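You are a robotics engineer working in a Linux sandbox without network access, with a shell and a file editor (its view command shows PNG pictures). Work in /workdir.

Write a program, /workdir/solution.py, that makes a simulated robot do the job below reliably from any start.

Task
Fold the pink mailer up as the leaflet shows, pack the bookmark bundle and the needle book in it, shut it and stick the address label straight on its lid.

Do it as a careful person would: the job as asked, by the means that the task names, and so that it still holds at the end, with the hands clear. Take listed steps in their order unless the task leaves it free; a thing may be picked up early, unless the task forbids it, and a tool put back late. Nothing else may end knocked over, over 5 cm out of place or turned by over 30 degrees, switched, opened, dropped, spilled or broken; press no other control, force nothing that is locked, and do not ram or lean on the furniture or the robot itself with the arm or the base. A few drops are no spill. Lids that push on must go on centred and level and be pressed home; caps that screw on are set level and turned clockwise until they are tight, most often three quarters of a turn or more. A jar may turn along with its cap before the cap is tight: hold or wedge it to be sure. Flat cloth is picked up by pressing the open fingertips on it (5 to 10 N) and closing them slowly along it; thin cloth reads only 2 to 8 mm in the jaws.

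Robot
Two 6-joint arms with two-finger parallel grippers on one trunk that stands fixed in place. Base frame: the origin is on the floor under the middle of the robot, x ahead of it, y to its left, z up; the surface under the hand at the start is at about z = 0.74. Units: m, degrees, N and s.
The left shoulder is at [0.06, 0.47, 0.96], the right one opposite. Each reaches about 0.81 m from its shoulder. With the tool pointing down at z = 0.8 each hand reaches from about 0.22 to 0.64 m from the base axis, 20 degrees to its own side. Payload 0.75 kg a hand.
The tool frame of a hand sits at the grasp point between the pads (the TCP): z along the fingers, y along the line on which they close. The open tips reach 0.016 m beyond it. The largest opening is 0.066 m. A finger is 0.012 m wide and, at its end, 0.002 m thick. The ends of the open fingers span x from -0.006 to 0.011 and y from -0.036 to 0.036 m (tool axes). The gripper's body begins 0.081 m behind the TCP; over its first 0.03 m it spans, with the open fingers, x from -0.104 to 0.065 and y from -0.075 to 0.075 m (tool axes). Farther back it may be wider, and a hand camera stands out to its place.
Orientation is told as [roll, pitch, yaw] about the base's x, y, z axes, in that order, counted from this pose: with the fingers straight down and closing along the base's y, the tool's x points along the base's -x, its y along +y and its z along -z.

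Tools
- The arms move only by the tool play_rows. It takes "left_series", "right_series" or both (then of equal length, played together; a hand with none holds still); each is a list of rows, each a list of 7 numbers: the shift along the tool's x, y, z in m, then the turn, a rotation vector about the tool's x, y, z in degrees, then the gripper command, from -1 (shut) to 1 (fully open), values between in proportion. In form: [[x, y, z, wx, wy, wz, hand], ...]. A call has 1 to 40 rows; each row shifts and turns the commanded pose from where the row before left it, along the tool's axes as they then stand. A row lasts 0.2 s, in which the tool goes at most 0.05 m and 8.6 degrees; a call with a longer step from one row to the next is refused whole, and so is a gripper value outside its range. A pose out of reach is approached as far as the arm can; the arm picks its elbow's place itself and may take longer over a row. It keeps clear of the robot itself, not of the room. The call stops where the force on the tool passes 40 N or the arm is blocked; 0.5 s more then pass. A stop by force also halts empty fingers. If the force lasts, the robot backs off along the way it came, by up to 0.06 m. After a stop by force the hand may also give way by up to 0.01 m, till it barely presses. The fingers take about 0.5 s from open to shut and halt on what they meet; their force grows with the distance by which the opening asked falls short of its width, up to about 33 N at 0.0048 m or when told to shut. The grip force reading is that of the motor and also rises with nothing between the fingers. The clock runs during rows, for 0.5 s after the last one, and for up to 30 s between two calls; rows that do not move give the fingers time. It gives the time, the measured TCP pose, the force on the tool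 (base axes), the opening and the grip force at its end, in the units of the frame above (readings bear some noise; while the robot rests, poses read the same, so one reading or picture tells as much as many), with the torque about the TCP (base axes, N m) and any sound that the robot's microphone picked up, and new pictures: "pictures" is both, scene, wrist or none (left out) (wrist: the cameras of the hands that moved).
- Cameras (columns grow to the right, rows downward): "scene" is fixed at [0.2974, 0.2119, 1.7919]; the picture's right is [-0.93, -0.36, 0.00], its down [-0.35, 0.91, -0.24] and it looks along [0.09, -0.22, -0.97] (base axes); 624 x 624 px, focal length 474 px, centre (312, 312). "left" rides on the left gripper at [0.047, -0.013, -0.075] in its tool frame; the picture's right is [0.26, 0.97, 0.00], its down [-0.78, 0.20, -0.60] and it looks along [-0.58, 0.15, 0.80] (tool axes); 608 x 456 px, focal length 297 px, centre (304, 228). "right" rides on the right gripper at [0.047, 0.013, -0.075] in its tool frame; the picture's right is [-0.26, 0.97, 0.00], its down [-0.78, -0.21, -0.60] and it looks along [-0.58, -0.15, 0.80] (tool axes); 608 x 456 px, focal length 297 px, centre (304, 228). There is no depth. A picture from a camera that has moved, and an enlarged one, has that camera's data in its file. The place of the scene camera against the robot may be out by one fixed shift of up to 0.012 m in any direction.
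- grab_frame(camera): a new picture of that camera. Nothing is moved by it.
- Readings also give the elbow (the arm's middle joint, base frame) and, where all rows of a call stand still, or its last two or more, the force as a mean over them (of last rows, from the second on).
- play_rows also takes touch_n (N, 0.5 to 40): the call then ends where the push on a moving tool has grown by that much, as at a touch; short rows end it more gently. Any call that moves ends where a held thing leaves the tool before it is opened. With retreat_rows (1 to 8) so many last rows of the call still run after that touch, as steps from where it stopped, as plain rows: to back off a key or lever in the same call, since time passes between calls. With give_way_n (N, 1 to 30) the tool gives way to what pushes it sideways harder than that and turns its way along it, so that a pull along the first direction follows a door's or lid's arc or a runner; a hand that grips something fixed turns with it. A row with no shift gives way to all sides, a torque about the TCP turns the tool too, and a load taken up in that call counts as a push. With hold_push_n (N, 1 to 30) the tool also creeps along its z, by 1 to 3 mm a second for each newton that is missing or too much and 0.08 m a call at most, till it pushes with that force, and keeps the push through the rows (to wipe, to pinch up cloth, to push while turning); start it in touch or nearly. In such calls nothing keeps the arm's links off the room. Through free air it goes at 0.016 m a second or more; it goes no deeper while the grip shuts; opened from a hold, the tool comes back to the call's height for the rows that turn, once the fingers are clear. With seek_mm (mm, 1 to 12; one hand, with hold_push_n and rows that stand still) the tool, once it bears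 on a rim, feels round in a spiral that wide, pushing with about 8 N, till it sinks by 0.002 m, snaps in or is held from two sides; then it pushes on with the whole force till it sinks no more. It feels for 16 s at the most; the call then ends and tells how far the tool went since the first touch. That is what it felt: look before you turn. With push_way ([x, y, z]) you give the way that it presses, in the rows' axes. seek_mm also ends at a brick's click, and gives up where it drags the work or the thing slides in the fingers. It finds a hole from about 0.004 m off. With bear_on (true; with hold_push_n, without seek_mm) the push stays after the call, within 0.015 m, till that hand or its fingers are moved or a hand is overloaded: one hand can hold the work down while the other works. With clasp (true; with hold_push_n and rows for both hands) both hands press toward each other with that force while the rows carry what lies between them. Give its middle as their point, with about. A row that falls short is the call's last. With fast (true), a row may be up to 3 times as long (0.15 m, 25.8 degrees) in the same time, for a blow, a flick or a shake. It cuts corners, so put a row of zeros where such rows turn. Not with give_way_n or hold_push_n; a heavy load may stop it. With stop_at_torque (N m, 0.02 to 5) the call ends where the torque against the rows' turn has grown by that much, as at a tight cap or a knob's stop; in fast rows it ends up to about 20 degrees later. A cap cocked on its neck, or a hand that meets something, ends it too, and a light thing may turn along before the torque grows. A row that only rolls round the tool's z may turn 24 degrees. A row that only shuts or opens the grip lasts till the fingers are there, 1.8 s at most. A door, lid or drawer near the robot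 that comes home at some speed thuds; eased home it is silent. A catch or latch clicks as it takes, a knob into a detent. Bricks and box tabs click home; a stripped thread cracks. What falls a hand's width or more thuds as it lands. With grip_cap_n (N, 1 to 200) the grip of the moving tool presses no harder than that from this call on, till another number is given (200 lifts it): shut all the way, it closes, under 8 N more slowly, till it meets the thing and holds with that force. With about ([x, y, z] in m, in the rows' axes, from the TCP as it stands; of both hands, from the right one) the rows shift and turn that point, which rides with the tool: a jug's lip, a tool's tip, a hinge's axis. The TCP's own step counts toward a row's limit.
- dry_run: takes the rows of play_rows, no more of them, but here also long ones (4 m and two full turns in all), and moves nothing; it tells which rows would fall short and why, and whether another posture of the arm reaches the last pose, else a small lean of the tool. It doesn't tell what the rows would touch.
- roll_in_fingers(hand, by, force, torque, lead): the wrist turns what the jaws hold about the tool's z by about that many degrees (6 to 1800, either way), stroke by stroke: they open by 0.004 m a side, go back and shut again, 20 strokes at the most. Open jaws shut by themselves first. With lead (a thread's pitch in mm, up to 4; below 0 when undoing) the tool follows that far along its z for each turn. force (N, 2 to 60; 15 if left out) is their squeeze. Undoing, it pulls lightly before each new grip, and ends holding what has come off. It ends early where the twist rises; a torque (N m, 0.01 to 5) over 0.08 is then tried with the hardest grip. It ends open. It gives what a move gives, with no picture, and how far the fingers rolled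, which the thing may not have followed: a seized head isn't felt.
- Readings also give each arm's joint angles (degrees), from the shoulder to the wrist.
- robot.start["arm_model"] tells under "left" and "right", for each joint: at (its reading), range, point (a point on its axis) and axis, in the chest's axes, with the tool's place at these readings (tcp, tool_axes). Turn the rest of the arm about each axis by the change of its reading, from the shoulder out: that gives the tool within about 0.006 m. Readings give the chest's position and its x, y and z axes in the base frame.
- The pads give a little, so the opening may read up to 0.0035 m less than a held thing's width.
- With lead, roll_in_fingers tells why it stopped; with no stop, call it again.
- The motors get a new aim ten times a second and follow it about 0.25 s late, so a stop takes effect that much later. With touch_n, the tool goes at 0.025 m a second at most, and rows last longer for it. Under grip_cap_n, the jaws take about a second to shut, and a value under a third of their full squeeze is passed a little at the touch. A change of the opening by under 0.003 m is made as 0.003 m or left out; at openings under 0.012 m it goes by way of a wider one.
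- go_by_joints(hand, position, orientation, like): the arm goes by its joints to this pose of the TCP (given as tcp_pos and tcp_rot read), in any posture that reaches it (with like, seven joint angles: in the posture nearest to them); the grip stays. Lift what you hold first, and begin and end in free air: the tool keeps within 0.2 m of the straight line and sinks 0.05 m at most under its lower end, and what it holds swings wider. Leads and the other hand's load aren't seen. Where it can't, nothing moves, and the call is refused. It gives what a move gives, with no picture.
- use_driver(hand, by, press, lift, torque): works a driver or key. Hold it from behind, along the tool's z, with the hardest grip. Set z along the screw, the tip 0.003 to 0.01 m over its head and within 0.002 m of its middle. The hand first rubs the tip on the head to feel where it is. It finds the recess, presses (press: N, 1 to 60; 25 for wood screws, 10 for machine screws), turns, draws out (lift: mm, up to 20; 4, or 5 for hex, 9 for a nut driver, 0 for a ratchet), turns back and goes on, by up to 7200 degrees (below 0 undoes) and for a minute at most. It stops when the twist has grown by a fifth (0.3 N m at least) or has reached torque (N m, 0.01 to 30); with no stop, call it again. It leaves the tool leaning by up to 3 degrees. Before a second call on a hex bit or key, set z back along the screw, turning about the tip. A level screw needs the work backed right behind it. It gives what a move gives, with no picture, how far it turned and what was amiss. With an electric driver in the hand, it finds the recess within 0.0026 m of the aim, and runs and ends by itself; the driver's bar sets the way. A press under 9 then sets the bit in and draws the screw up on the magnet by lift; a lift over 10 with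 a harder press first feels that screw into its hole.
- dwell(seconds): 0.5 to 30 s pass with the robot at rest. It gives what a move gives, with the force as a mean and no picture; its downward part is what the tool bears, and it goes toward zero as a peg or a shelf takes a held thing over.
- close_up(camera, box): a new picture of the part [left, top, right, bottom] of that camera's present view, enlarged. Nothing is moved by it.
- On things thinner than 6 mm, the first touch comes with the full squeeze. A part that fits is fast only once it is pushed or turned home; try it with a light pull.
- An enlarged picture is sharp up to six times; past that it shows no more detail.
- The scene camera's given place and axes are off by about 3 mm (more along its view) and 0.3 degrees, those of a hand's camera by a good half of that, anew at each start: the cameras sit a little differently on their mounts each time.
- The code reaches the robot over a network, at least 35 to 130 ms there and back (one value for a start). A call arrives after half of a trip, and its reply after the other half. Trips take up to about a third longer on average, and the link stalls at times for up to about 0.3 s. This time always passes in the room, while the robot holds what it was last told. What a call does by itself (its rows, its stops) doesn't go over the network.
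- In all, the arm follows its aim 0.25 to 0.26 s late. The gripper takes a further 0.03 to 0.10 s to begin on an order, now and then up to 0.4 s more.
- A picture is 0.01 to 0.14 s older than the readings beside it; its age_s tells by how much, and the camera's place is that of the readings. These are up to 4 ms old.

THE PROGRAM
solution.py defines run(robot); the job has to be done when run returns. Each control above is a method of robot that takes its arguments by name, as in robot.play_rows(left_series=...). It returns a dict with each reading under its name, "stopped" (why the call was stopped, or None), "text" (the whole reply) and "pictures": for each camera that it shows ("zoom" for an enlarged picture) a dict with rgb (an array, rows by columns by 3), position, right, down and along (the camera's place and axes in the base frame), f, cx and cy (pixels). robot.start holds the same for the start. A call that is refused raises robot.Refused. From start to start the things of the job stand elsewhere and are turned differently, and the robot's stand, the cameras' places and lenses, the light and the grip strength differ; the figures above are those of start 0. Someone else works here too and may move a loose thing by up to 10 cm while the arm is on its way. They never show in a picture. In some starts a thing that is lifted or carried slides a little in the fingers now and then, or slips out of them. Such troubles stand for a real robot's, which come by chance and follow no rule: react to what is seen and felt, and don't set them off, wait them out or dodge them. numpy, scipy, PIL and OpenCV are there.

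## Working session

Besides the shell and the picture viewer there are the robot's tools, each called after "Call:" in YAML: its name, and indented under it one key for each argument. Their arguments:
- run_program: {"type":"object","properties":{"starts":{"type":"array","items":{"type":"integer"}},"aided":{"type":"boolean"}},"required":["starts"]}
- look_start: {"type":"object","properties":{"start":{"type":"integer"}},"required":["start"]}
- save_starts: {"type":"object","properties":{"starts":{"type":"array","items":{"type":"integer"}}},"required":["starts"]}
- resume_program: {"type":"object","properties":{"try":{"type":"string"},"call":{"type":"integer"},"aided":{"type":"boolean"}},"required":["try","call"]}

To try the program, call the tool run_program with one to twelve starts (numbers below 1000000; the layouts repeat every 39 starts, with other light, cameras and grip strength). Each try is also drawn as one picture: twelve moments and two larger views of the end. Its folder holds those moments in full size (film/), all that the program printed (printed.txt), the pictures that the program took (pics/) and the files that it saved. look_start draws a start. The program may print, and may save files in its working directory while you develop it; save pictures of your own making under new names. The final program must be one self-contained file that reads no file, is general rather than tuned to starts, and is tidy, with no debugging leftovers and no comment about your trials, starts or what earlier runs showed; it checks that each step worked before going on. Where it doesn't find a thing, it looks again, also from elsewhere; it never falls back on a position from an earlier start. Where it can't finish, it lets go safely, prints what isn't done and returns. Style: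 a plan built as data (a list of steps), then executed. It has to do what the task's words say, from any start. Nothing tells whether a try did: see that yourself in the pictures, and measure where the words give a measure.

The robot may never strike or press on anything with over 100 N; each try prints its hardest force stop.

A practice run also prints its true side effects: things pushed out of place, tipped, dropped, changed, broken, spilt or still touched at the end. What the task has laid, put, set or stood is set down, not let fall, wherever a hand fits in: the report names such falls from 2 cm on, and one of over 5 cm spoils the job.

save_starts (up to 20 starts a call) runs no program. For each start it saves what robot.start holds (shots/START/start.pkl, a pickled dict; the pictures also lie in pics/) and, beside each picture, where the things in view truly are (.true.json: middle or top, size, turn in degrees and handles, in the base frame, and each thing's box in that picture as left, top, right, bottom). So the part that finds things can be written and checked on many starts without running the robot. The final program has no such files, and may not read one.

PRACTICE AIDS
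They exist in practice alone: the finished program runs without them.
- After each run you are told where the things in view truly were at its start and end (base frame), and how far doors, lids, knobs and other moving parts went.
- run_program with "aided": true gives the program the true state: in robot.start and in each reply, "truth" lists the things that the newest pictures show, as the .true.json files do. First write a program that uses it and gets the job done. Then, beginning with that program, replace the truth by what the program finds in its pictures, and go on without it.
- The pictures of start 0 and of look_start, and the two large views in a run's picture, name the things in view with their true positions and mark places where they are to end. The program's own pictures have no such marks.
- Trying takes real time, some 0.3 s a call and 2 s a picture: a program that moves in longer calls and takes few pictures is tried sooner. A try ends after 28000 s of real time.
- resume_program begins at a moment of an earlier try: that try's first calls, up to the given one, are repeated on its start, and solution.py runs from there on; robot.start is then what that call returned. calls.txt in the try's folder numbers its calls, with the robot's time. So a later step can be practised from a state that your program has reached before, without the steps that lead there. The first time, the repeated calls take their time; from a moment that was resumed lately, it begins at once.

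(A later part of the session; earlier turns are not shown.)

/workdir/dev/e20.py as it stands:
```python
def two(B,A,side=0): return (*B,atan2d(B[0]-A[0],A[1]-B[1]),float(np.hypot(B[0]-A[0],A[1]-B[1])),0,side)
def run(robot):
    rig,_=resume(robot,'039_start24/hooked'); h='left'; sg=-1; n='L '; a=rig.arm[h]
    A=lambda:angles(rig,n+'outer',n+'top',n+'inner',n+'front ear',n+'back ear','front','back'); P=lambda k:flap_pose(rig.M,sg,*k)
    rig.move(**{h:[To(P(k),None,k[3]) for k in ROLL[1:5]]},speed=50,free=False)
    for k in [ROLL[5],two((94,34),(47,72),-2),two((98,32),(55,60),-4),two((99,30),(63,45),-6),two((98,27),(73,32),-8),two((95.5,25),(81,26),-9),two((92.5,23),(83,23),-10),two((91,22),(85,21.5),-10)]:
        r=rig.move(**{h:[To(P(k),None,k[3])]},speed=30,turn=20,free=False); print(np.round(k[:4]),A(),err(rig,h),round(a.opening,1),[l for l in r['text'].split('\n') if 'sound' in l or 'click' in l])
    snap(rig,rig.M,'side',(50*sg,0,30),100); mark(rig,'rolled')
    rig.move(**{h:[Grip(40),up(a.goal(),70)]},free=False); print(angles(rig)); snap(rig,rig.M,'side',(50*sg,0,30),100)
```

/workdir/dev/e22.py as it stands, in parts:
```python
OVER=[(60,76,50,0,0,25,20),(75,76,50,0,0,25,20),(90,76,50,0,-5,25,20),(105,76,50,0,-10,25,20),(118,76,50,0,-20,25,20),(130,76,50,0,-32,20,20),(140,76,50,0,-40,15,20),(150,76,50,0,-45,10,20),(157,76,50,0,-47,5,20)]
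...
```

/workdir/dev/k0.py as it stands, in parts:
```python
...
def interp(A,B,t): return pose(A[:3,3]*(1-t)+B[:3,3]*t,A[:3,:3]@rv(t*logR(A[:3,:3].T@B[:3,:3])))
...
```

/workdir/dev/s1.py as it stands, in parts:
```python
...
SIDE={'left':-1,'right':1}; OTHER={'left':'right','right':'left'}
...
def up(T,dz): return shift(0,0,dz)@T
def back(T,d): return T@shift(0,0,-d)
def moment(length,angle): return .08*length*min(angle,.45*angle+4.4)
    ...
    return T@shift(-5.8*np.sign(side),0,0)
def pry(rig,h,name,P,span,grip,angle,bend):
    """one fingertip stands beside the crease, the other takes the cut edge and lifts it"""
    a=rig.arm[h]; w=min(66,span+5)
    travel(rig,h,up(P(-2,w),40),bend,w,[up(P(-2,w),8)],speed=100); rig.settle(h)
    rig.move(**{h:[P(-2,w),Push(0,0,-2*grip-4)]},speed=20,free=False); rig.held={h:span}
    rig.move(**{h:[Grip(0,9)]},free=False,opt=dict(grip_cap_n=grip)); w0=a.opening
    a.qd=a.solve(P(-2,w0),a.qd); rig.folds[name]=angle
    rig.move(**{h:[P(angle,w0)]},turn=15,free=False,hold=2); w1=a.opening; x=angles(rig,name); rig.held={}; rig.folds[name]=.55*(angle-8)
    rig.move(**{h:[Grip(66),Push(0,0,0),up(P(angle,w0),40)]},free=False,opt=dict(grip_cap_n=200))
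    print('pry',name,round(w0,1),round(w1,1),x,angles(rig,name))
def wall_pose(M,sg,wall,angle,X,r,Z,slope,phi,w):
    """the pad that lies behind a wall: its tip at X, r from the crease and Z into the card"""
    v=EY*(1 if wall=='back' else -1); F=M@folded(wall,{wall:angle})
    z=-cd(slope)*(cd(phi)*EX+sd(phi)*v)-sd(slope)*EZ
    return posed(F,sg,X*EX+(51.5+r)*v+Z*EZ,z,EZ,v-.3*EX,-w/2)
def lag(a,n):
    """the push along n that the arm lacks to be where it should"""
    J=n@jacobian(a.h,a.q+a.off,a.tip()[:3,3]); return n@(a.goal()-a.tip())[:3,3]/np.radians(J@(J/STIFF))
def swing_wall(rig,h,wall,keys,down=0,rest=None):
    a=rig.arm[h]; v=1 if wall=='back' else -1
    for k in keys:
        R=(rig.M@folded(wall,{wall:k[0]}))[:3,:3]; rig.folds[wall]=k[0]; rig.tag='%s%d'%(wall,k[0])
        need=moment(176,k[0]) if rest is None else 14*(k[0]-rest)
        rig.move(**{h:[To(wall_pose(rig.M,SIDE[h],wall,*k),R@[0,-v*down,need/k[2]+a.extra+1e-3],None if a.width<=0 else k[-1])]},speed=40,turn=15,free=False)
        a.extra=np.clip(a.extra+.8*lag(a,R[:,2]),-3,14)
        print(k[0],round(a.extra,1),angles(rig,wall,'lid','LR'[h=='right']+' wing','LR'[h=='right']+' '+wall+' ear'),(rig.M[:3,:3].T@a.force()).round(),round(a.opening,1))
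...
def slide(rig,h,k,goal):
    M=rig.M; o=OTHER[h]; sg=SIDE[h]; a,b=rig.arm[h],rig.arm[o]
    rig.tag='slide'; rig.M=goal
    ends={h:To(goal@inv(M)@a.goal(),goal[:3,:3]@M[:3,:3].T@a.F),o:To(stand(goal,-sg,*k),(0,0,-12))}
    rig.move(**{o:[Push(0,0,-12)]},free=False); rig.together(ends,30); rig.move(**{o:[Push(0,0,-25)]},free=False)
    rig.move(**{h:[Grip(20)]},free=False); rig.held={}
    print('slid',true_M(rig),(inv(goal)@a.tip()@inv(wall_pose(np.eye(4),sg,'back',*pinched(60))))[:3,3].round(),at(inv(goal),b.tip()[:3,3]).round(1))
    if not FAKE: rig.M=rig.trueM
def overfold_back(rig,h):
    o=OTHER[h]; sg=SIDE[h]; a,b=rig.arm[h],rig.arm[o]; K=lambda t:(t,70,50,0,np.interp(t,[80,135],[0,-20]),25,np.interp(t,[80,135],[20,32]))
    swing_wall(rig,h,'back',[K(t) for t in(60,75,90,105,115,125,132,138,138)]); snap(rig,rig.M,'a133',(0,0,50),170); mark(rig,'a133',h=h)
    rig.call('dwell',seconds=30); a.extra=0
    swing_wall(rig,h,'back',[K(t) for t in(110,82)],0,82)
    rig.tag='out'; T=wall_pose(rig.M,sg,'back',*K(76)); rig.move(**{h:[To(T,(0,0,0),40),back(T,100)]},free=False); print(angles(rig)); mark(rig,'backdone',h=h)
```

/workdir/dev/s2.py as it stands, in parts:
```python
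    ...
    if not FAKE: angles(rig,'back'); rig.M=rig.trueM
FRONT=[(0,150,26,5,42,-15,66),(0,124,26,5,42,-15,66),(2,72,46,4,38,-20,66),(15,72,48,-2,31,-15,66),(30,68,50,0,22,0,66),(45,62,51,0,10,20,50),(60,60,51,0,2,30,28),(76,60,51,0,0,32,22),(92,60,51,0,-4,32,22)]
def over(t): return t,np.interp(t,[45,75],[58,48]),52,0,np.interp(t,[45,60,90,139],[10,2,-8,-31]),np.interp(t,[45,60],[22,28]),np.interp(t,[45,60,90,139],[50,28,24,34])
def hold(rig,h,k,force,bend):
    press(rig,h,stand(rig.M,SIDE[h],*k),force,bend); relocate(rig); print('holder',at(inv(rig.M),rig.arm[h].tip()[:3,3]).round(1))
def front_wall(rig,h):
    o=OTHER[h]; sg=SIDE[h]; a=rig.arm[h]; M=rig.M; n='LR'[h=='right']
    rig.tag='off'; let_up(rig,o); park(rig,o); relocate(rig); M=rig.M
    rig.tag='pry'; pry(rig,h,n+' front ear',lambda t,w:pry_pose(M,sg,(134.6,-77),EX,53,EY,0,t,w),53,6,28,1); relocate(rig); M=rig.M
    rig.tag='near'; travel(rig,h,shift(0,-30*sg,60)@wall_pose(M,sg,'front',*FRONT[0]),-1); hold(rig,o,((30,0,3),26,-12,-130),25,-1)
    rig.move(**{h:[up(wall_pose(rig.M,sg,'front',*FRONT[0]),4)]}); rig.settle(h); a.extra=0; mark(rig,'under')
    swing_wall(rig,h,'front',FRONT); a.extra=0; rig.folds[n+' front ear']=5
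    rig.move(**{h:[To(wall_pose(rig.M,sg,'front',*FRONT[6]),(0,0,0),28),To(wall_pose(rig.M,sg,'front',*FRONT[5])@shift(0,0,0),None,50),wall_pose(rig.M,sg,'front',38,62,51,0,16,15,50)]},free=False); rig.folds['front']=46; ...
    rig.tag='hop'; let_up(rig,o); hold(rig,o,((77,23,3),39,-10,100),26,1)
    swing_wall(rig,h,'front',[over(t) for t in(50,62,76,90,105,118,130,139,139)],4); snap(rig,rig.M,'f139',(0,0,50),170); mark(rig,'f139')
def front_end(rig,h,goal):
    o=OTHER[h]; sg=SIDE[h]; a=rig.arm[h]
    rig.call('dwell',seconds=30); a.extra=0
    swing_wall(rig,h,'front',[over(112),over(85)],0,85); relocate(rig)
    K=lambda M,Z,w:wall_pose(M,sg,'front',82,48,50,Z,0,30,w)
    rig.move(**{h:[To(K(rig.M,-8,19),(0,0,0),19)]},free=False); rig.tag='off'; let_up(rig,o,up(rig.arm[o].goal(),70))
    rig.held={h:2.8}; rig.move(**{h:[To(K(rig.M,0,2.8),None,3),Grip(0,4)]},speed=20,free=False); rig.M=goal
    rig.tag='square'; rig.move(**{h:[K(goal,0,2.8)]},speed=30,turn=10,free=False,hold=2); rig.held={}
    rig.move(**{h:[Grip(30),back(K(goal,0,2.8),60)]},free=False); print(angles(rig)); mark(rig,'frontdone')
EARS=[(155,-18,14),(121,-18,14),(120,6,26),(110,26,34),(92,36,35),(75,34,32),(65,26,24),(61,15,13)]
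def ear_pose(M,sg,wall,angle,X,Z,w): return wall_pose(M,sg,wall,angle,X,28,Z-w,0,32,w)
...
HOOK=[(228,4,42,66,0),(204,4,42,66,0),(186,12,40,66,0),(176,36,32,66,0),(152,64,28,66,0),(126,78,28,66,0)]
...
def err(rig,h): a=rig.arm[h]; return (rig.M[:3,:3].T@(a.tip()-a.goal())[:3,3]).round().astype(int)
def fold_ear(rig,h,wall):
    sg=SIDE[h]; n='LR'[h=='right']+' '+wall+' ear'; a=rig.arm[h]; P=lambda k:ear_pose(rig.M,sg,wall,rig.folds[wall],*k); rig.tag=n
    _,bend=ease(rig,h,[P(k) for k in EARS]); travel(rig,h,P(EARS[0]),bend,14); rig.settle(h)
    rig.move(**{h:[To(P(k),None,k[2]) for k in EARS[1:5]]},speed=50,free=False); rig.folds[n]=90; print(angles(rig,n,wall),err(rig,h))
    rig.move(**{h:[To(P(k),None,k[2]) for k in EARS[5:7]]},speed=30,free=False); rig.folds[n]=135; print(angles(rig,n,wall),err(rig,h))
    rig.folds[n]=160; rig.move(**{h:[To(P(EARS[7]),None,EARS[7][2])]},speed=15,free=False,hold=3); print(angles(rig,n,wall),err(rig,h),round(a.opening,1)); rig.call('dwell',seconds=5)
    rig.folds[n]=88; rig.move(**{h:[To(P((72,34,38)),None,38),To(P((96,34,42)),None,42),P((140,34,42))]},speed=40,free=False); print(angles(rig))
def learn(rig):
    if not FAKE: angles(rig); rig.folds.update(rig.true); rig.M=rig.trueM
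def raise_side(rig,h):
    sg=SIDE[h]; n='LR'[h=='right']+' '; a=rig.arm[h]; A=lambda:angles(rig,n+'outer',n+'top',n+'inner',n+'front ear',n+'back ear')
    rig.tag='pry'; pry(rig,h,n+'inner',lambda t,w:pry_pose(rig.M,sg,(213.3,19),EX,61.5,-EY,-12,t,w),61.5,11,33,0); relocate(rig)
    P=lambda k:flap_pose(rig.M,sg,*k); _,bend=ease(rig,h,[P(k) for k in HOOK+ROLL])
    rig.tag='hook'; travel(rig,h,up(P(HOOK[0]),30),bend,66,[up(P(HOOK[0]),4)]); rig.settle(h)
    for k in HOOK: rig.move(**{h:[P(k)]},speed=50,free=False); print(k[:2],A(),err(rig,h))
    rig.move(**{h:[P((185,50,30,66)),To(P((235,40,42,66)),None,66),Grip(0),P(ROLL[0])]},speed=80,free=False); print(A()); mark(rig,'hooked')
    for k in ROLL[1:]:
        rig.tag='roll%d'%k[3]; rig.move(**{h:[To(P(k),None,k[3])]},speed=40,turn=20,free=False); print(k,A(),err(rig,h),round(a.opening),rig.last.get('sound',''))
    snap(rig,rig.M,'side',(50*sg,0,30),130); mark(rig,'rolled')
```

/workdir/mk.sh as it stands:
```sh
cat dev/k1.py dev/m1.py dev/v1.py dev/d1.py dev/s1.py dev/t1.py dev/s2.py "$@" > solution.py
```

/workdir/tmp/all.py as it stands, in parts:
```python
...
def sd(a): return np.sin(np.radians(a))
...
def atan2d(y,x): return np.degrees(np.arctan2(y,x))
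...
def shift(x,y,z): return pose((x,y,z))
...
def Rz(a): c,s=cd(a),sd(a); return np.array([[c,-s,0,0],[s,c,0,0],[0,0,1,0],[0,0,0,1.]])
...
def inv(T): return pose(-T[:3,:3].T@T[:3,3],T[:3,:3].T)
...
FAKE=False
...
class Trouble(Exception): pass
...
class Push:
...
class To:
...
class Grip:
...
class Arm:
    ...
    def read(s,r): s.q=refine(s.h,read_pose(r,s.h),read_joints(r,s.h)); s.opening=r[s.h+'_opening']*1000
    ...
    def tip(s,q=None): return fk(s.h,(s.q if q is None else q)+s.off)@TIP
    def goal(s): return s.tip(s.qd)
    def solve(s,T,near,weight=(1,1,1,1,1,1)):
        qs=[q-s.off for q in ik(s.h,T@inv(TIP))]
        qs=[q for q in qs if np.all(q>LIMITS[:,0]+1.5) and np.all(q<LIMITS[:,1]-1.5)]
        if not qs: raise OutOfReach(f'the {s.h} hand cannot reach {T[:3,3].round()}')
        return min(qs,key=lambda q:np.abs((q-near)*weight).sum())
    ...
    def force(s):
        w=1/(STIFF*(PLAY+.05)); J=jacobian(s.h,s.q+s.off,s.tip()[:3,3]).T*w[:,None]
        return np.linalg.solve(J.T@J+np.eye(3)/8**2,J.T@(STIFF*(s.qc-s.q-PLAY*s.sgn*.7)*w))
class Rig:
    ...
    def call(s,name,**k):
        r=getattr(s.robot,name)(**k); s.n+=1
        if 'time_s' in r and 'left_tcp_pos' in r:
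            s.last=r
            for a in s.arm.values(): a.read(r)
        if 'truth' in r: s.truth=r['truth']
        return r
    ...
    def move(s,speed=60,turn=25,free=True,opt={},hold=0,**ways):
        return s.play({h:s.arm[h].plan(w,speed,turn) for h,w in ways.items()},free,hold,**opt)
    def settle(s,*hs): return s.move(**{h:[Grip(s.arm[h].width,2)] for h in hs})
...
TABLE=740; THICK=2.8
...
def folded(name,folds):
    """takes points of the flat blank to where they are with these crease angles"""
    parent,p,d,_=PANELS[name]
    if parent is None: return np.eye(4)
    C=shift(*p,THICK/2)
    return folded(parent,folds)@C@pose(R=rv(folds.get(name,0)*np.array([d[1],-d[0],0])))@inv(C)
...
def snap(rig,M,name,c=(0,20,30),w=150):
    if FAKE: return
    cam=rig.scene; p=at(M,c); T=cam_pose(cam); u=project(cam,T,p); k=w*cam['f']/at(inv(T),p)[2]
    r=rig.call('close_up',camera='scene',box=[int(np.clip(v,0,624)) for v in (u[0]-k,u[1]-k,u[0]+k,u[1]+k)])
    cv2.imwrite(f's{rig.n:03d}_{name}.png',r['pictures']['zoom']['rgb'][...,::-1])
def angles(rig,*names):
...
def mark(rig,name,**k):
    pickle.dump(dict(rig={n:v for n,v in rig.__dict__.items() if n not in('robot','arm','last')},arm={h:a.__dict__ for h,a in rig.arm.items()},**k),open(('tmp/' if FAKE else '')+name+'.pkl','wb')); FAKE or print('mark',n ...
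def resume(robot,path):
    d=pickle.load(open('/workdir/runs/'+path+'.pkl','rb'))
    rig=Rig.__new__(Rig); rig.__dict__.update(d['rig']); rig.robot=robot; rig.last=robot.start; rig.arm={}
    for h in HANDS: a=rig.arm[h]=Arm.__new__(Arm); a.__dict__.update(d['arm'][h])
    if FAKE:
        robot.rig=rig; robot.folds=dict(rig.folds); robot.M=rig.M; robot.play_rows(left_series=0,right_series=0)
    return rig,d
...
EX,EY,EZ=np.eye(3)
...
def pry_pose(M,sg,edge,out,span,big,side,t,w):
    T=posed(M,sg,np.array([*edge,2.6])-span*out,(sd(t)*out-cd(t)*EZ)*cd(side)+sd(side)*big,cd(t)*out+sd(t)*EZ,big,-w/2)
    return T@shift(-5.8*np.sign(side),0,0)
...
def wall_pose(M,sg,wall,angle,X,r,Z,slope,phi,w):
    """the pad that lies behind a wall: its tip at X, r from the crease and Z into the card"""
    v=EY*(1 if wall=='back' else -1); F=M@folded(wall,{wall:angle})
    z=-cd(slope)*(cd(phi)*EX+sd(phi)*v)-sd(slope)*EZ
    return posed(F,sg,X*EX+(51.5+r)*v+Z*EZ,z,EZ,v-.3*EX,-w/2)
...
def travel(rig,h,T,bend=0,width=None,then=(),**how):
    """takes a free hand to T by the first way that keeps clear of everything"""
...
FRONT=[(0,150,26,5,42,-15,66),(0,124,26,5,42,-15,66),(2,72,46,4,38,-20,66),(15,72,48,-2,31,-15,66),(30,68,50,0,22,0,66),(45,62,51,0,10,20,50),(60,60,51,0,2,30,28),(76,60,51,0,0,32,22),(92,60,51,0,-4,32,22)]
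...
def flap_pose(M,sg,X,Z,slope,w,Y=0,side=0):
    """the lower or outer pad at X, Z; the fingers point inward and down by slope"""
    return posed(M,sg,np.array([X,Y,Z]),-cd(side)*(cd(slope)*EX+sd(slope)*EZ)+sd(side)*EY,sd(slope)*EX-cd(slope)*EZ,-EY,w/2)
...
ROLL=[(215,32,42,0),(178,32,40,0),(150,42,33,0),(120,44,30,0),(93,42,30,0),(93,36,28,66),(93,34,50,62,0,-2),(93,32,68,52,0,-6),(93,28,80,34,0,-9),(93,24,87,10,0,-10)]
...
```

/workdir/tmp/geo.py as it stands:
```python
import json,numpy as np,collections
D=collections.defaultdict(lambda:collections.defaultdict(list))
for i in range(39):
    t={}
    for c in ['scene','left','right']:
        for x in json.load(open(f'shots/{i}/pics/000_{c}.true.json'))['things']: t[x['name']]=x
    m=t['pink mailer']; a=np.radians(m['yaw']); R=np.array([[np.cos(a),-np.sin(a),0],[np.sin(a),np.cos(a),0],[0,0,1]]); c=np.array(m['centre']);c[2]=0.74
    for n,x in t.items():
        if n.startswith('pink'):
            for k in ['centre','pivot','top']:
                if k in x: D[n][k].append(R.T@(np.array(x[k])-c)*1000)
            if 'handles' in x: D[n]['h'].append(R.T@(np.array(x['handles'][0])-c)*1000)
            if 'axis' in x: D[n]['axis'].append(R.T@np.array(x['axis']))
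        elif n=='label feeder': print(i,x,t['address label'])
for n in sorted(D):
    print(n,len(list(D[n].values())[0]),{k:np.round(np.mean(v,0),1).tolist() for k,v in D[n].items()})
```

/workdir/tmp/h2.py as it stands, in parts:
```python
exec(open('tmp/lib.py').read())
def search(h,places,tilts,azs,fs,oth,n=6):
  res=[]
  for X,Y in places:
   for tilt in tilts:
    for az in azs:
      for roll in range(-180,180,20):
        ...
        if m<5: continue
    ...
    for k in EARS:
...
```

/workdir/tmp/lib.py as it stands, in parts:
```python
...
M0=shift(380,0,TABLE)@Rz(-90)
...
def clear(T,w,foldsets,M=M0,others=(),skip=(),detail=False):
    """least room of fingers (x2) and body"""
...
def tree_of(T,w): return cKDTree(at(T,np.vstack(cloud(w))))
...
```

```bash
cd /workdir && cat > tmp/f3.py <<'E'
exec(open('tmp/h2.py').read().split("if __name__")[0]); M0=shift(370,0,TABLE)@Rz(-90); clear.__defaults__=(M0,)+clear.__defaults__[1:]
B={'back':87,'lid':-31,'L back ear':-20,'R back ear':-20}
if sys.argv[1]=='1':
    oth=[tree_of(wall_pose(M0,-1,'front',*k),k[-1]) for k in FRONT[2::2]]
    search('right',[(30,-8),(30,0),(42,-4)],(20,26,32),(-10,-25,-40),[dict(B,front=f) for f in(70,90)],oth,5)
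else:
    oth=[tree_of(flap_pose(M0,-1,*k),k[3]) for k in ROLL[5:]]
    search('right',[(30,-8),(45,-8),(45,0),(55,-4)],(25,32,38),(-5,-20),[dict(B,front=87,**{'R front ear':-20})],oth,5)
E
python3 tmp/f3.py 1 > tmp/o1 & python3 tmp/f3.py 2; wait; cat tmp/o1
```

```text
(15, 'R wing', 55, -4, 25, -20, -120, 7, -1) {'R wing': 15}
(14, 'lid', 55, -4, 25, -5, -140, 15, -1) {'lid': 14}
(14, 'f.front', 55, -4, 25, -20, -100, 7, 1) {'f.front': 14}
(14, 'R wing', 55, -4, 32, -5, -140, 14, 1) {'lid': 14, 'R wing': 14}
(14, 'R wing', 55, -4, 38, -5, -140, 13, 1) {'R wing': 14}
(14, 'R wing', 30, 0, 20, -25, -120, 14, 1) {'lid': 14, 'R wing': 14}
(14, 'R front ear', 42, -4, 20, -25, -120, 12, 1) {'f.front': 15, 'R front ear': 14}
(14, 'f.front', 42, -4, 20, -25, -40, 13, 1) {'f.front': 14, 'lid': 14, 'R front ear': 15}
(12, 'R wing', 30, -8, 20, -10, -100, 18, 1) {'front': 15, 'f.front': 15, 'lid': 13, 'R front ear': 12, 'R wing': 12}
(12, 'f.R front ear', 42, -4, 20, -40, 140, 11, 1) {'front': 13, 'f.front': 12, 'R front ear': 14, 'f.R front ear': 12}
```

```bash
cd /workdir && python3 - <<'E'
s=open('dev/s1.py').read()
a=s.index('def swing_wall'); b=s.index('LIFT=')
s=s[:a]+'''def swing_wall(rig,h,wall,keys,down=0,rest=None,across=0):
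    a=rig.arm[h]; v=1 if wall=='back' else -1
    for k in keys:
        R=(rig.M@folded(wall,{wall:k[0]}))[:3,:3]; rig.folds[wall]=k[0]; rig.tag='%s%d'%(wall,k[0])
        need=(moment(176,k[0])+np.interp(k[0],[118,135,150],[0,200,450] if wall=='back' else [0,0,300]) if rest is None else 14*(k[0]-rest))/k[2]
        rig.move(**{h:[To(wall_pose(rig.M,SIDE[h],wall,*k),R@[-SIDE[h]*across*need*sd(k[0])**2,-v*down,need+a.extra+1e-3],None if a.width<=0 else k[-1])]},speed=40,turn=15,free=False)
        a.extra=np.clip(a.extra+.8*lag(a,R[:,2]),-3,8)
        print(k[0],round(a.extra,1),angles(rig,wall,'lid','LR'[h=='right']+' '+wall+' ear'),(rig.M[:3,:3].T@a.force()).round(),round(a.opening,1))
'''+s[b:]
a=s.index('def overfold_back')
s=s[:a]+'''OVER=[(60,72,50,0,0,25,20),(80,72,50,0,0,25,20),(100,72,50,0,-8,25,24),(118,72,50,0,-16,25,28),(130,72,50,0,-24,20,30),(140,72,50,0,-32,15,30),(150,72,50,0,-38,10,30),(150,72,50,0,-38,10,30)]
def overfold_back(rig,h):
    sg=SIDE[h]; a=rig.arm[h]; a.extra=0
    swing_wall(rig,h,'back',OVER); rig.call('dwell',seconds=30); a.extra=0
    swing_wall(rig,h,'back',[(125,72,50,0,-22,20,34),(90,72,50,0,-8,25,38)],0,88)
    rig.tag='out'; T=wall_pose(rig.M,sg,'back',86,72,50,-22,-8,25,44); rig.move(**{h:[To(T,(0,0,0),44),back(T,100)]},free=False); print(angles(rig)); mark(rig,'backdone',h=h)
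'''
open('dev/s1.py','w').write(s)
s=open('dev/s2.py').read()
s=s.replace("def over(t): return t,np.interp(t,[45,75],[58,48]),52,0,np.interp(t,[45,60,90,139],[10,2,-8,-31]),np.interp(t,[45,60],[22,28]),np.interp(t,[45,60,90,139],[50,28,24,34])",
"def over(t): return t,np.interp(t,[45,75],[58,48]),52,0,np.interp(t,[45,60,90,139,150],[10,2,-8,-31,-40]),np.interp(t,[45,60],[22,30]),np.interp(t,[45,60,90,130],[50,28,28,31])")
s=s.replace("hold(rig,o,((30,0,3),26,-12,-130),25,-1)","hold(rig,o,((30,0,3),20,-25,-120),25,1)").replace("hold(rig,o,((77,23,3),39,-10,100),26,1)","hold(rig,o,((72,21,3),45,0,100),26,1)")
s=s.replace("[over(t) for t in(50,62,76,90,105,118,130,139,139)],4); snap(rig,rig.M,'f139',(0,0,50),170); mark(rig,'f139')","[over(t) for t in(50,62,76,90,105,118,130,140,150,150)],4,None,.6); mark(rig,'f150')")
s=s.replace("[over(112),over(85)],0,85)","[over(125),over(90)],0,88)").replace("'front',82,48,50,Z,0,30,w","'front',87,48,50,Z,0,30,w")
s=s.replace("EARS=[(155,-18,14),(121,-18,14),(120,6,26),(110,26,34),(92,36,35),(75,34,32),(65,26,24),(61,15,13)]","EARS=[(155,-32,14),(116,-32,14),(120,6,26),(110,26,34),(92,38,35),(75,37,32),(65,29,24),(61,18,13)]")
s=s.replace("[To(P((72,34,38)),None,38),To(P((96,34,42)),None,42),P((140,34,42))]","[To(P((72,40,36)),None,36),To(P((96,42,38)),None,38),To(P((110,36,44)),None,44),P((140,34,44))]")
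a=s.index('ROLL='); b=s.index('def err')
s=s[:a]+'''def two(B,A,side=0): return (*B,atan2d(B[0]-A[0],A[1]-B[1]),float(np.hypot(B[0]-A[0],A[1]-B[1])),0,side)
ROLL=[(215,32,42,0),(178,32,40,0),(150,42,33,0),(120,44,30,0),(93,42,30,0),(93,36,28,66),two((94,34),(47,72),-2),two((98,32),(55,60),-4),two((99,30),(63,45),-6),two((98,27),(73,32),-8),two((95.5,25),(81,26),-9),two((92.5,23),(83,23),-10),two((91,22),(85,21.5),-10)]
'''+s[b:]
s=s.replace("for k in HOOK: rig.move(**{h:[P(k)]},speed=50,free=False); print(k[:2],A(),err(rig,h))","rig.move(**{h:[P(k) for k in HOOK]},speed=50,free=False); print(A())")
s=s.replace("print(k,A(),err(rig,h),round(a.opening),rig.last.get('sound',''))","k[3] and print(np.round(k[:4]),A(),err(rig,h),round(a.opening),rig.last.get('sound',''))").replace("n+'front ear',n+'back ear')","n+'front ear',n+'back ear','front','back')")
open('dev/s2.py','w').write(s)
E
cat > dev/e23.py <<'E'
def run(robot):
    rig,d=resume(robot,'031_start24/pinched'); h='left'; goal=shift(370,40,TABLE)@Rz(-90)
    slide(rig,h,((0,-10,3),35,-75,-90),goal); overfold_back(rig,h)
    rig.folds.update({'back':87,'lid':-31,'L back ear':-20,'R back ear':-20}); learn(rig)
    front_wall(rig,h); front_end(rig,h,goal); rig.folds.update({'front':87,'L front ear':-20,'R front ear':-20}); learn(rig)
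    hold(rig,'right',((55,-4,3),32,-5,-140),25,1)
    fold_ear(rig,'left','front'); learn(rig); fold_ear(rig,'left','back'); learn(rig); mark(rig,'ears')
    raise_side(rig,'left')
    rig.move(left=[Grip(40),up(rig.arm[h].goal(),70)],free=False); print(angles(rig))
E
sh mk.sh dev/e23.py; python3 dev/fake.py 24 | grep -v "^   back\|^   slide" | cut -c1-200
```

```text
   out 11 l l.fing-/L wing:-7
   pry 33 l SING3
   near 37 l SING1
   front2 7 l l.fing-/L front ear:-3
   front15 6 l l.fing-/L front ear:-2 l.rail/L inner:4
   front30 8 l l.fing-/L front ear:-3 l.rail/L inner:3
   front45 9 l l.fing-/L front ear:-13
   front60 6 l l.fing-/L front ear:-13
   front76 6 l l.fing-/L front ear:-10
   front92 5 l l.fing-/L front ear:-4
   front92 12 l l.fing-/front:-8 l.fing-/L front ear:-6
   hop 5 r l.fing-/front:-4 l.fing-/L front ear:-9
   hop 37 r l.fing-/L front ear:-9 r.D405/R wing:4
   hop 2 r l.fing-/L front ear:-9 r.D405/R wing:4
   hop 6 r l.fing-/L front ear:-9 r.D405/R wing:4
   front50 6 l l.fing-/L front ear:-9
   front62 4 l l.fing-/L front ear:-9
   front76 5 l l.fing-/L front ear:-7
   front90 5 l l.fing-/L front ear:-3
   front105 5 l l.fing-/front:-3
   front150 4 l l.fing+/L back ear:-3 l.D405/L wing:2
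   front150 1 l l.fing+/L back ear:-3 l.D405/L wing:2
   front90 11 l l.fing-/front:-4
   front90 2 l l.fing-/front:-8
   off 8 r l.fing-/front:-8
   square 8 l l.fing-/front:-6
   L front ear 5 l l.fing-/L front ear:-14
   L front ear 6 l l.tip-/L front ear:-5 l.fing-/L front ear:-9
   L back ear 35 l SING3
   L back ear 5 l l.fing-/L back ear:-13 l.fing+/L wing:-12 l.rail/L wing:4
   L back ear 6 l l.fing-/back:-2 l.fing-/L back ear:-14 l.fing+/L wing:-13 l.rail/L wing:-1
   L back ear 13 l l.fing+/L wing:-10
   pry 14 l l.rail/L front ear:1 l.rail/L back ear:4 l.cam/L wing:-5
   pry 10 l l.rail/L front ear:1 l.rail/L back ear:4 l.cam/L wing:-5
   hook 28 l SING2
   roll0 4 l l.rail/L inner:2
   roll39 3 l l.cam/L wing:1
   roll25 3 l l.cam/lid:3 l.cam/L wing:-3
   roll14 2 l l.cam/lid:-3 l.cam/L wing:-5
   roll9 2 l l.cam/lid:-6 l.cam/L wing:-7
   roll6 2 l l.fing-/L back ear:-3 l.cam/lid:-8 l.cam/L wing:-7
   roll6 9 l l.cam/lid:-8 l.cam/L wing:-7
rows 808
```

```bash
cd /workdir && python3 - <<'E'
s=open('dev/s2.py').read()
s=s.replace("pry_pose(rig.M,sg,(213.3,19),EX,61.5,-EY,-12,t,w)","pry_pose(rig.M,sg,(213.3,-17),EX,61.5,-EY,-4,t,w)")
s=s.replace("B[1]-A[1])),0,side)","B[1]-A[1])),side/2,side)").replace("(47,72),-2)","(47,72),-4)").replace("(55,60),-4)","(55,60),-8)").replace("(63,45),-6)","(63,45),-11)").replace("(73,32),-8)","(73,32),-14)").replace("(81,26),-9)","(81,26),-16)").replace("(83,23),-10)","(83,23),-16)").replace("(85,21.5),-10)","(85,21.5),-16)")
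open('dev/s2.py','w').write(s)
E
sh mk.sh dev/e23.py; python3 dev/fake.py 24 | tail -9 | cut -c1-200
```

```text
   roll0 4 l l.rail/L inner:2
   roll51 2 l l.cam/L wing:-0
   roll39 3 l l.cam/L wing:-7
   roll25 3 l l.cam/lid:-8 l.cam/L wing:-13
   roll14 2 l l.cam/lid:-13 l.cam/L wing:-14
   roll9 1 l l.cam/lid:-13 l.cam/L wing:-15
   roll6 2 l l.fing-/L back ear:-4 l.cam/lid:-13 l.cam/L wing:-13
   roll6 9 l l.cam/lid:-13 l.cam/L wing:-13
rows 805
```

Call:
resume_program:
  try: "031_start24"
  call: 35
  aided: true

```text
start 24: the program ran to its end; ended at 378 s after 228 calls; force stops 1, the hardest at 48 N; side effects: order box is still touched; picture: runs/044_start24/film.png
truly, at the start (base frame, m): pink mailer middle [0.38, 0.101, 0.741], turned -79.0 degrees; bookmark bundle middle [0.538, 0.422, 0.753], turned -84.0 degrees; pink mailer inside top [0.384, 0.102, 0.743], turned -79.0 degrees; needle book middle [0.433, 0.414, 0.753], turned -90.0 degrees; address label middle [0.429, -0.276, 0.815], turned -107.0 degrees; pink mailer right front ear middle [0.322, -0.022, 0.741], turned to -0.0 degrees (shut 90.0, open 0.0); pink mailer right outer wall middle [0.402, -0.017, 0.741], turned to -0.0 degrees (shut 90.0, open 0.0); pink mailer front wall middle [0.301, 0.086, 0.741], turned to 0.0 degrees (shut 90.0, open 0.0); pink mailer right wall top middle [0.409, -0.05, 0.741], turned to -0.0 degrees (shut 90.0, open 0.0); pink mailer right inner wall middle [0.414, -0.081, 0.741], turned to -0.0 degrees (shut 90.0, open 0.0); white order tray middle [0.483, 0.418, 0.746], turned -86.0 degrees; pink mailer left lid wing middle [0.519, 0.23, 0.741], turned to 0.0 degrees (shut 90.0, open 0.0); pink mailer left back ear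 middle [0.437, 0.224, 0.741], turned to 0.0 degrees (shut 90.0, open 0.0); pink mailer left inner wall middle [0.345, 0.283, 0.741], turned to -0.0 degrees (shut 90.0, open 0.0); pink mailer right back ear middle [0.479, 0.008, 0.741], turned to 0.0 degrees (shut 90.0, open 0.0); pink mailer left wall top middle [0.351, 0.252, 0.741], turned to -0.0 degrees (shut 90.0, open 0.0)
truly, at the end (base frame, m): pink mailer middle [0.376, 0.027, 0.741], turned -93.0 degrees; bookmark bundle middle [0.538, 0.422, 0.753], turned -84.0 degrees; pink mailer inside top [0.38, 0.027, 0.743], turned -93.0 degrees; needle book middle [0.433, 0.414, 0.753], turned -90.0 degrees; address label middle [0.429, -0.276, 0.815], turned -107.0 degrees; pink mailer right outer wall middle [0.371, -0.093, 0.742], turned to 0.0 degrees (shut 90.0, open 0.0); pink mailer left front ear middle [0.344, 0.119, 0.774], turned to 81.5 degrees (shut 90.0, open 0.0); pink mailer right front ear middle [0.306, -0.079, 0.767], turned to -18.5 degrees (shut 90.0, open 0.0); pink mailer front wall middle [0.318, 0.03, 0.77], turned to 76.8 degrees (shut 90.0, open 0.0); pink mailer left back ear middle [0.412, 0.112, 0.772], turned to 90.8 degrees (shut 90.0, open 0.0); pink mailer back wall middle [0.431, 0.024, 0.771], turned to 84.2 degrees (shut 90.0, open 0.0); pink mailer right back ear middle [0.432, -0.085, 0.769], turned to -15.9 degrees (shut 90.0, open 0.0); pink mailer right wall top middle [0.369, -0.126, 0.742], turned to -0.0 degrees (shut 90.0, open 0.0); pink mailer left lid wing middle [0.467, 0.124, 0.842], turned to 7.5 degrees (shut 90.0, open 0.0); pink mailer left outer wall middle [0.382, 0.147, 0.742], turned to 0.2 degrees (shut 90.0, open 0.0); pink mailer left wall top middle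 [0.383, 0.18, 0.742], turned to -0.2 degrees (shut 90.0, open 0.0)
truly, parts that move: pink mailer right front ear turns from 90 (shut) to 0 (open) degrees: -0 at the start, -44.5 to 0.1 on the way, -18.5 at the end; pink mailer right outer wall turns from 90 (shut) to 0 (open) degrees: -0 at the start, -0 to 2 on the way, 0 at the end; pink mailer front wall turns from 90 (shut) to 0 (open) degrees: 0 at the start, 0 to 150.9 on the way, 76.8 at the end; pink mailer right wall top turns from 90 (shut) to 0 (open) degrees: -0 at the start, -0 to -0 on the way, -0 at the end; pink mailer right inner wall turns from 90 (shut) to 0 (open) degrees: -0 at the start, -0 to -0 on the way, -0 at the end; pink mailer left lid wing turns from 90 (shut) to 0 (open) degrees: 0 at the start, 0 to 12.5 on the way, 7.5 at the end; pink mailer left back ear turns from 90 (shut) to 0 (open) degrees: 0 at the start, -30.9 to 165.3 on the way, 90.8 at the end; pink mailer left inner wall turns from 90 (shut) to 0 (open) degrees: -0 at the start, -0.1 to 1.2 on the way, -0.1 at the end
  36 741]-92
mark lifted 111
holder [68.4 15.7  3.3]
50 -2.6 front=55 LFE=18 @[369  38 741]-92 [ 7.  5. -2.] 44.1
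62 -3.0 front=64 LFE=18 @[369  38 741]-92 [-1.  0.  3.] 28.7
76 -3.0 front=76 LFE=18 @[369  38 741]-92 [-4.  1.  4.] 28.7
90 -2.9 front=90 LFE=18 @[369  38 741]-92 [5. 8. 0.] 29.0
105 -0.5 front=102 LFE=18 @[369  38 742]-92 [-4.  6.  6.] 29.4
118 2.1 front=116 LFE=17 @[370  38 744]-93 [-19.  -2.   9.] 29.7
130 -0.4 front=134 LFE=0 @[372  38 741]-94 [-10.   4.   7.] 29.4
140 -2.5 front=143 LFE=-16 @[373  38 741]-94 [-7.  5.  6.] 30.8
150 -3.0 front=150 LFE=-42 @[373  38 741]-95 [-2.  7. -0.] 33.3
150 -3.0 front=150 LFE=-42 @[373  38 741]-95 [-2.  6. -1.] 33.3
mark f150 156
125 -3.0 front=131 LFE=-24 @[374  37 741]-95 [-3.  2.  5.] 31.1
90 -0.8 front=90 LFE=-24 @[374  37 741]-95 [-2. -2.  3.] 27.6
front=86 back=80 lid=-32 RFE=-24 RBE=-16 LFE=-23 @[371  38 741]-90
mark frontdone 174
holder [56.5 -3.9  4.5]
front=92 LFE=88 @[371  37 741]-91 [-2  1 -2]
front=75 LFE=157 @[370  37 741]-90 [-4  3 -3]
front=75 LFE=158 @[370  37 741]-90 [-5  4 -3] 13.3
front=73 back=79 RFE=-18 RBE=-16 LFE=94 LBE=-16 @[367  37 741]-89
back=88 LBE=87 @[367  37 741]-89 [-4  3 -1]
back=84 LBE=140 @[367  37 741]-89 [-4  4  1]
back=84 LBE=165 @[367  37 741]-89 [-3  4  1] 11.5
front=73 back=83 RFE=-18 RBE=-16 LFE=94 LBE=97 LW=12 @[366  37 741]-88
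mark ears 213
STOP 220 stopped in row 1 (left hand): the force on the tool passed its limit at 48 N (th
pry L inner 44.8 0.0 LI=0 @[366  37 741]-88 LI=1 @[366  37 741]-88
front=77 back=80 LFE=90 LBE=97 LO=0 LT=-0 @[370  26 741]-89
front=77 back=80 LO=0 LT=-0 LI=-0 @[370  26 741]-89
mark hooked 232
[93 36 28 66] front=77 back=80 LFE=90 LBE=97 LO=0 LT=-0 @[370  26 741]-89 [-1  0 -3] 66 
[94. 34. 51. 60.] front=77 back=80 LFE=90 LBE=97 LO=0 LT=-0 @[370  26 741]-89 [-1  0 -3] 60 
[98. 32. 57. 51.] front=77 back=80 LFE=90 LBE=97 LO=0 LT=-0 @[370  26 741]-89 [-1  0 -1] 51 
[99. 30. 67. 39.] front=77 back=80 LFE=90 LBE=97 LO=0 LT=-0 LI=-0 @[370  26 741]-89 [ 0  0 -1] 39 
[98. 27. 79. 25.] front=77 back=86 LFE=90 LBE=97 LO=0 LT=-0 LI=-0 @[372  26 741]-90 [ 1 -1 -1] 26 
[96. 25. 86. 15.] front=77 back=88 LFE=87 LBE=91 LO=0 LT=-0 LI=-0 @[375  27 741]-92 [ 0 -1 -2] 15 
[92. 23. 90. 10.] front=77 back=84 LFE=84 LBE=91 LO=0 LT=-0 LI=-0 @[376  27 741]-93 [-1  0 -2] 9 
[91. 22. 95.  6.] front=77 back=84 LFE=82 LBE=91 LO=0 LT=-0 LI=-0 @[376  27 741]-93 [-1  1 -2] 6 
mark rolled 259
front=77 back=84 RFE=-18 RBE=-16 LFE=82 LBE=91 LW=8 @[376  27 741]-93
```

```bash
cd /workdir && head -32 runs/044_start24/printed.txt | cut -c1-120; sed -n '214,224p' runs/044_start24/calls.txt | cut -c1-220
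```

```text
slid (array([-7., -4.]), -4) [-6.  2.  5.] [ -1.2 -11.1   2.5]
60 -0.7 back=57 lid=1 LBE=1 @[366  47 741]-94 [ 4. -4.  2.] 20.6
80 -1.5 back=78 lid=0 LBE=1 @[366  47 741]-94 [ 8. -4. -5.] 20.6
100 -3.0 back=101 lid=0 LBE=1 @[366  47 741]-94 [ 7. -5. -3.] 24.5
118 -3.0 back=115 lid=-5 LBE=1 @[365  47 741]-93 [ 6. -6. -5.] 29.0
130 0.7 back=120 lid=-14 LBE=1 @[364  47 741]-93 [ -4. -20. -15.] 29.7
140 1.2 back=137 lid=-43 LBE=-4 @[364  47 741]-93 [ -1. -18. -20.] 30.4
150 4.9 back=142 lid=-51 LBE=-15 @[364  47 741]-93 [  1. -14. -19.] 32.5
150 6.5 back=146 lid=-56 LBE=-25 @[364  47 741]-93 [  0. -15. -21.] 31.5
125 -3.0 back=130 lid=-33 LBE=-16 @[362  47 741]-92 [ 3. -3. -0.] 35.7
90 -0.4 back=85 lid=-32 LBE=-16 @[362  47 741]-92 [2. 2. 3.] 38.1
back=84 lid=-32 RBE=-16 LBE=-16 LW=12 @[362  47 741]-92
mark backdone 65
pry L front ear 53.2 51.1 LFE=34 @[362  47 742]-92 LFE=12 @[363  44 741]-92
holder [32.4 -1.6  2.9]
mark under 88
0 0.1 front=0 lid=-32 LFE=12 @[362  43 741]-92 [-1. -1. -1.] 66.1
0 1.3 front=0 lid=-32 LFE=13 @[362  43 741]-92 [ 5.  1. -4.] 66.1
2 2.5 front=5 lid=-32 LFE=40 @[362  40 741]-91 [ 36.   3. -12.] 66.1
15 3.8 front=8 lid=-32 LFE=33 @[360  39 741]-89 [18.  2.  3.] 66.1
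30 4.8 front=26 lid=-32 LFE=27 @[359  39 743]-88 [29. 11.  2.] 66.1
45 5.2 front=47 lid=-32 LFE=20 @[361  38 744]-87 [12.  8.  3.] 51.4
60 2.5 front=61 lid=-32 LFE=18 @[366  37 743]-90 [1. 5. 1.] 29.4
76 -0.6 front=78 lid=-32 LFE=18 @[368  36 741]-92 [-7.  3. 10.] 22.7
92 -3.0 front=94 lid=-32 LFE=18 @[368  36 741]-92 [ 2. 11.  5.] 22.7
front=46 back=81 lid=-32 RBE=-16 LFE=18 @[369  36 741]-92
mark lifted 111
holder [68.4 15.7  3.3]
50 -2.6 front=55 LFE=18 @[369  38 741]-92 [ 7.  5. -2.] 44.1
62 -3.0 front=64 LFE=18 @[369  38 741]-92 [-1.  0.  3.] 28.7
76 -3.0 front=76 LFE=18 @[369  38 741]-92 [-4.  1.  4.] 28.7
90 -2.9 front=90 LFE=18 @[369  38 741]-92 [5. 8. 0.] 29.0
214 328.8 s play_rows
215 329.7 s play_rows
216 331.5 s play_rows
217 338.6 s play_rows
218 342.0 s play_rows
219 342.1 s grab_frame
220 343.4 s play_rows
221 343.5 s grab_frame
222 343.5 s grab_frame
223 349.2 s play_rows
224 350.2 s play_rows
```

```bash
cd /workdir && python3 - <<'E'
s=open('dev/s1.py').read()
a=s.index('def pry(rig'); b=s.index('def wall_pose')
s=s[:a]+'''def pry(rig,h,name,P,span,grip,angle,bend):
    """one fingertip stands beside the crease, the other takes the cut edge and lifts it"""
    a=rig.arm[h]; w=min(66,span+9)
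    travel(rig,h,up(P(-2,w),40),bend,w,[up(P(-2,w),8)],speed=100); rig.settle(h)
    rig.move(**{h:[P(-2,w),Push(0,0,-2*grip-4)]},speed=20,free=False); rig.held={h:span}; e=(inv(P(-2,w))@a.tip())[:3,3].round(1)
    rig.move(**{h:[To(P(-2,span+1),None,0),Grip(0,8)]},free=False,opt=dict(grip_cap_n=grip)); w0=a.opening
    if w0<span-7 and not FAKE: raise Trouble('pry missed %s %s'%(w0,e))
    a.qd=a.solve(P(-2,w0),a.qd); rig.folds[name]=angle
    rig.move(**{h:[P(angle,w0)]},turn=15,free=False,hold=2); w1=a.opening; x=angles(rig,name); rig.held={}; rig.folds[name]=.55*(angle-8)
    rig.move(**{h:[Grip(66),Push(0,0,0),up(P(angle,w0),40)]},free=False,opt=dict(grip_cap_n=200))
    print('pry',name,e,round(w0,1),round(w1,1),x,angles(rig,name))
'''+s[b:]
s=s.replace("print(k[0],round(a.extra,1),angles(rig,wall,'lid','LR'[h=='right']+' '+wall+' ear'),","k[0]%2 or print(k[0],round(a.extra,1),angles(rig,wall,'back','lid','LR'[h=='right']+' '+wall+' ear'),")
s=s.replace("OVER=[(60,72,50,0,0,25,20),(80,72,50,0,0,25,20),(100,72,50,0,-8,25,24),(118,72,50,0,-16,25,28),(130,72,50,0,-24,20,30),(140,72,50,0,-32,15,30),(150,72,50,0,-38,10,30),(150,72,50,0,-38,10,30)]",
"OVER=[(61,72,50,0,0,25,20),(80,72,50,0,0,25,20),(101,72,50,0,-8,25,24),(119,72,50,0,-16,25,28),(130,72,50,0,-24,20,28),(141,72,50,0,-34,15,28),(150,72,50,0,-44,10,28),(157,72,50,0,-49,5,28),(158,72,50,0,-49,5,28)]")
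s=s.replace("swing_wall(rig,h,'back',OVER); rig.call('dwell',seconds=30)","swing_wall(rig,h,'back',OVER,3); rig.call('dwell',seconds=30)").replace("[(125,72,50,0,-22,20,34),(90,","[(125,72,50,0,-22,20,34),(91,")
s=s.replace("rig.move(**{o:[Push(0,0,-25)]},free=False)","rig.move(**{o:[Push(0,0,-27)]},free=False)").replace("[118,135,150],[0,200,450] if wall=='back' else [0,0,300]","[122,138,158],[0,200,500] if wall=='back' else [0,0,300]")
open('dev/s1.py','w').write(s)
s=open('dev/s2.py').read()
s=s.replace("(0,124,26,5,42,-15,66),(2,72,46,4,38,-20,66),(15,72,48,-2,31,-15,66),(30,68,50,0,22,0,66),(45,62,51,0,10,20,50),(60,60,51,0,2,30,28),(76,60,51,0,0,32,22),(92,60,51,0,-4,32,22)]",
"(1,124,26,4,42,-15,66),(0,105,44,5,42,-15,66),(26,104,46,15,34,-8,66),(10,104,46,-3,38,-15,66),(10,72,46,-3,36,-15,66),(30,68,50,0,22,0,66),(45,62,51,0,10,20,50),(61,60,51,0,2,30,28),(77,60,51,0,0,32,22),(92,60,51,0,-4,32,22)]")
s=s.replace("*FRONT[6])","*FRONT[-3])").replace("*FRONT[5])","*FRONT[-4])").replace("for t in(50,62,76,90,105,118,130,140,150,150)]","for t in(51,63,77,91,105,118,131,141,150,154,154)]").replace("[45,60,90,139,150],[10,2,-8,-31,-40]","[45,60,90,139,154],[10,2,-8,-31,-44]").replace("[over(125),over(90)]","[over(125),over(91)]")
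s=s.replace("(110,26,34),(92,38,35),(75,37,32),(65,29,24),(61,18,13)]","(110,26,34),(92,32,38),(76,31,37),(72,34,30),(65,28,24),(61,17,13)]").replace("EARS[1:5]","EARS[1:6]").replace("EARS[5:7]","EARS[6:8]").replace("P(EARS[7]),None,EARS[7][2]","P(EARS[8]),None,EARS[8][2]")
s=s.replace("To(P((96,42,38)),None,38),To(P((110,36,44)),None,44)","To(P((80,46,43)),None,43),To(P((92,50,50)),None,50),P((110,46,50))").replace("P((140,34,44))","P((140,40,50))")
s=s.replace("pry_pose(rig.M,sg,(213.3,-17),EX,61.5,-EY,-4,t,w),61.5,","pry_pose(rig.M,sg,(213.3,-24),EX,58,-EY,-4,t,w),58,")
s=s.replace("side/2,side)","side/2,-side)")
open('dev/s2.py','w').write(s)
E
sed -i 's/((0,-10,3),35,-75,-90)/((0,-18,3),38,-75,-90)/' dev/e23.py; sh mk.sh dev/e23.py; python3 dev/fake.py 24 | grep -v "^   back\|^   slide\|^   front[4-9]\|hop" | cut -c1-200
```

```text
   out 11 l l.fing-/L wing:-6
   pry 33 l SING3
   near 37 l SING1
   front0 4 l l.fing-/L front ear:-2
   front10 7 l l.fing-/L front ear:-6
   front10 4 l l.fing-/L front ear:-4
   front30 10 l l.fing-/L front ear:-3
   front105 5 l l.fing-/front:-3
   front150 3 l l.fing+/L back ear:-2 l.D405/L wing:3
   front154 2 l l.fing+/L back ear:-4 l.D405/tuck:4 l.D405/L wing:-2
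   front154 1 l l.fing+/L back ear:-4 l.D405/tuck:4 l.D405/L wing:-2
   front125 9 l l.fing+/L back ear:-2 l.D405/L wing:4
   off 8 r l.fing-/front:-9
   square 8 l l.fing-/front:-5
   L front ear 4 l l.fing-/L front ear:-14
   L front ear 6 l l.tip-/L front ear:-6 l.fing-/L front ear:-10
   L back ear 35 l SING3
   L back ear 4 l l.fing-/L back ear:-15 l.fing+/L wing:-11 l.rail/L wing:4
   L back ear 6 l l.fing-/back:-3 l.fing-/L back ear:-14 l.fing+/L wing:-12 l.rail/L wing:-1
   L back ear 13 l l.fing+/L wing:-10
   pry 14 l l.rail/front:-2 l.rail/L front ear:1
   pry 10 l l.rail/front:-2 l.rail/L front ear:1
   hook 29 l SING2
   roll0 4 l l.rail/L inner:2
   roll51 2 l l.cam/L wing:-0
   roll39 3 l l.cam/L wing:-7
   roll25 3 l l.cam/lid:-8 l.cam/L wing:-13
   roll14 2 l l.cam/lid:-13 l.cam/L wing:-14
   roll9 1 l l.cam/lid:-13 l.cam/L wing:-15
   roll6 2 l l.fing-/L back ear:-4 l.cam/lid:-13 l.cam/L wing:-13
   roll6 9 l l.cam/lid:-13 l.cam/L wing:-13
rows 829
```

```bash
cd /workdir && python3 - <<'E'
s=open('dev/s2.py').read()
s=s.replace("(213.3,-24),EX,58,-EY,-4,t,w),58,11,33","(213.3,22),EX,58,-EY,0,t,w),58,11,31")
s=s.replace("(47,72),-4)","(47,72),-2)").replace("(55,60),-8)","(55,60),-4)").replace("(63,45),-11)","(63,45),-4)").replace("(73,32),-14)","(73,32),-2)").replace("(81,26),-16)","(81,26))").replace("(83,23),-16)","(83,23))").replace("(85,21.5),-16)","(85,21.5))")
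open('dev/s2.py','w').write(s)
E
sh mk.sh dev/e23.py; python3 dev/fake.py 24 | tail -6 | cut -c1-200
```

```text
   L back ear 4 l l.fing-/L back ear:-15 l.fing+/L wing:-11 l.rail/L wing:4
   L back ear 6 l l.fing-/back:-3 l.fing-/L back ear:-14 l.fing+/L wing:-12 l.rail/L wing:-1
   L back ear 13 l l.fing+/L wing:-10
   pry 13 l l.rail/L back ear:3 l.cam/L wing:-12
   pry 10 l l.rail/L back ear:3 l.cam/L wing:-13
   hook 61 l l.cam/L wing:1Traceback (most recent call last):
  File "/workdir/dev/fake.py", line 38, in <module>
    f=Fake(int(sys.argv[1])); G['run'](f); print('rows',f.rows)
                              ~~~~~~~~^^^
  File "<string>", line 535, in run
  File "<string>", line 526, in raise_side
  File "<string>", line 183, in move
  File "<string>", line 128, in plan
OutOfReach: the left wrist cannot follow to [370. 121. 778.]
```

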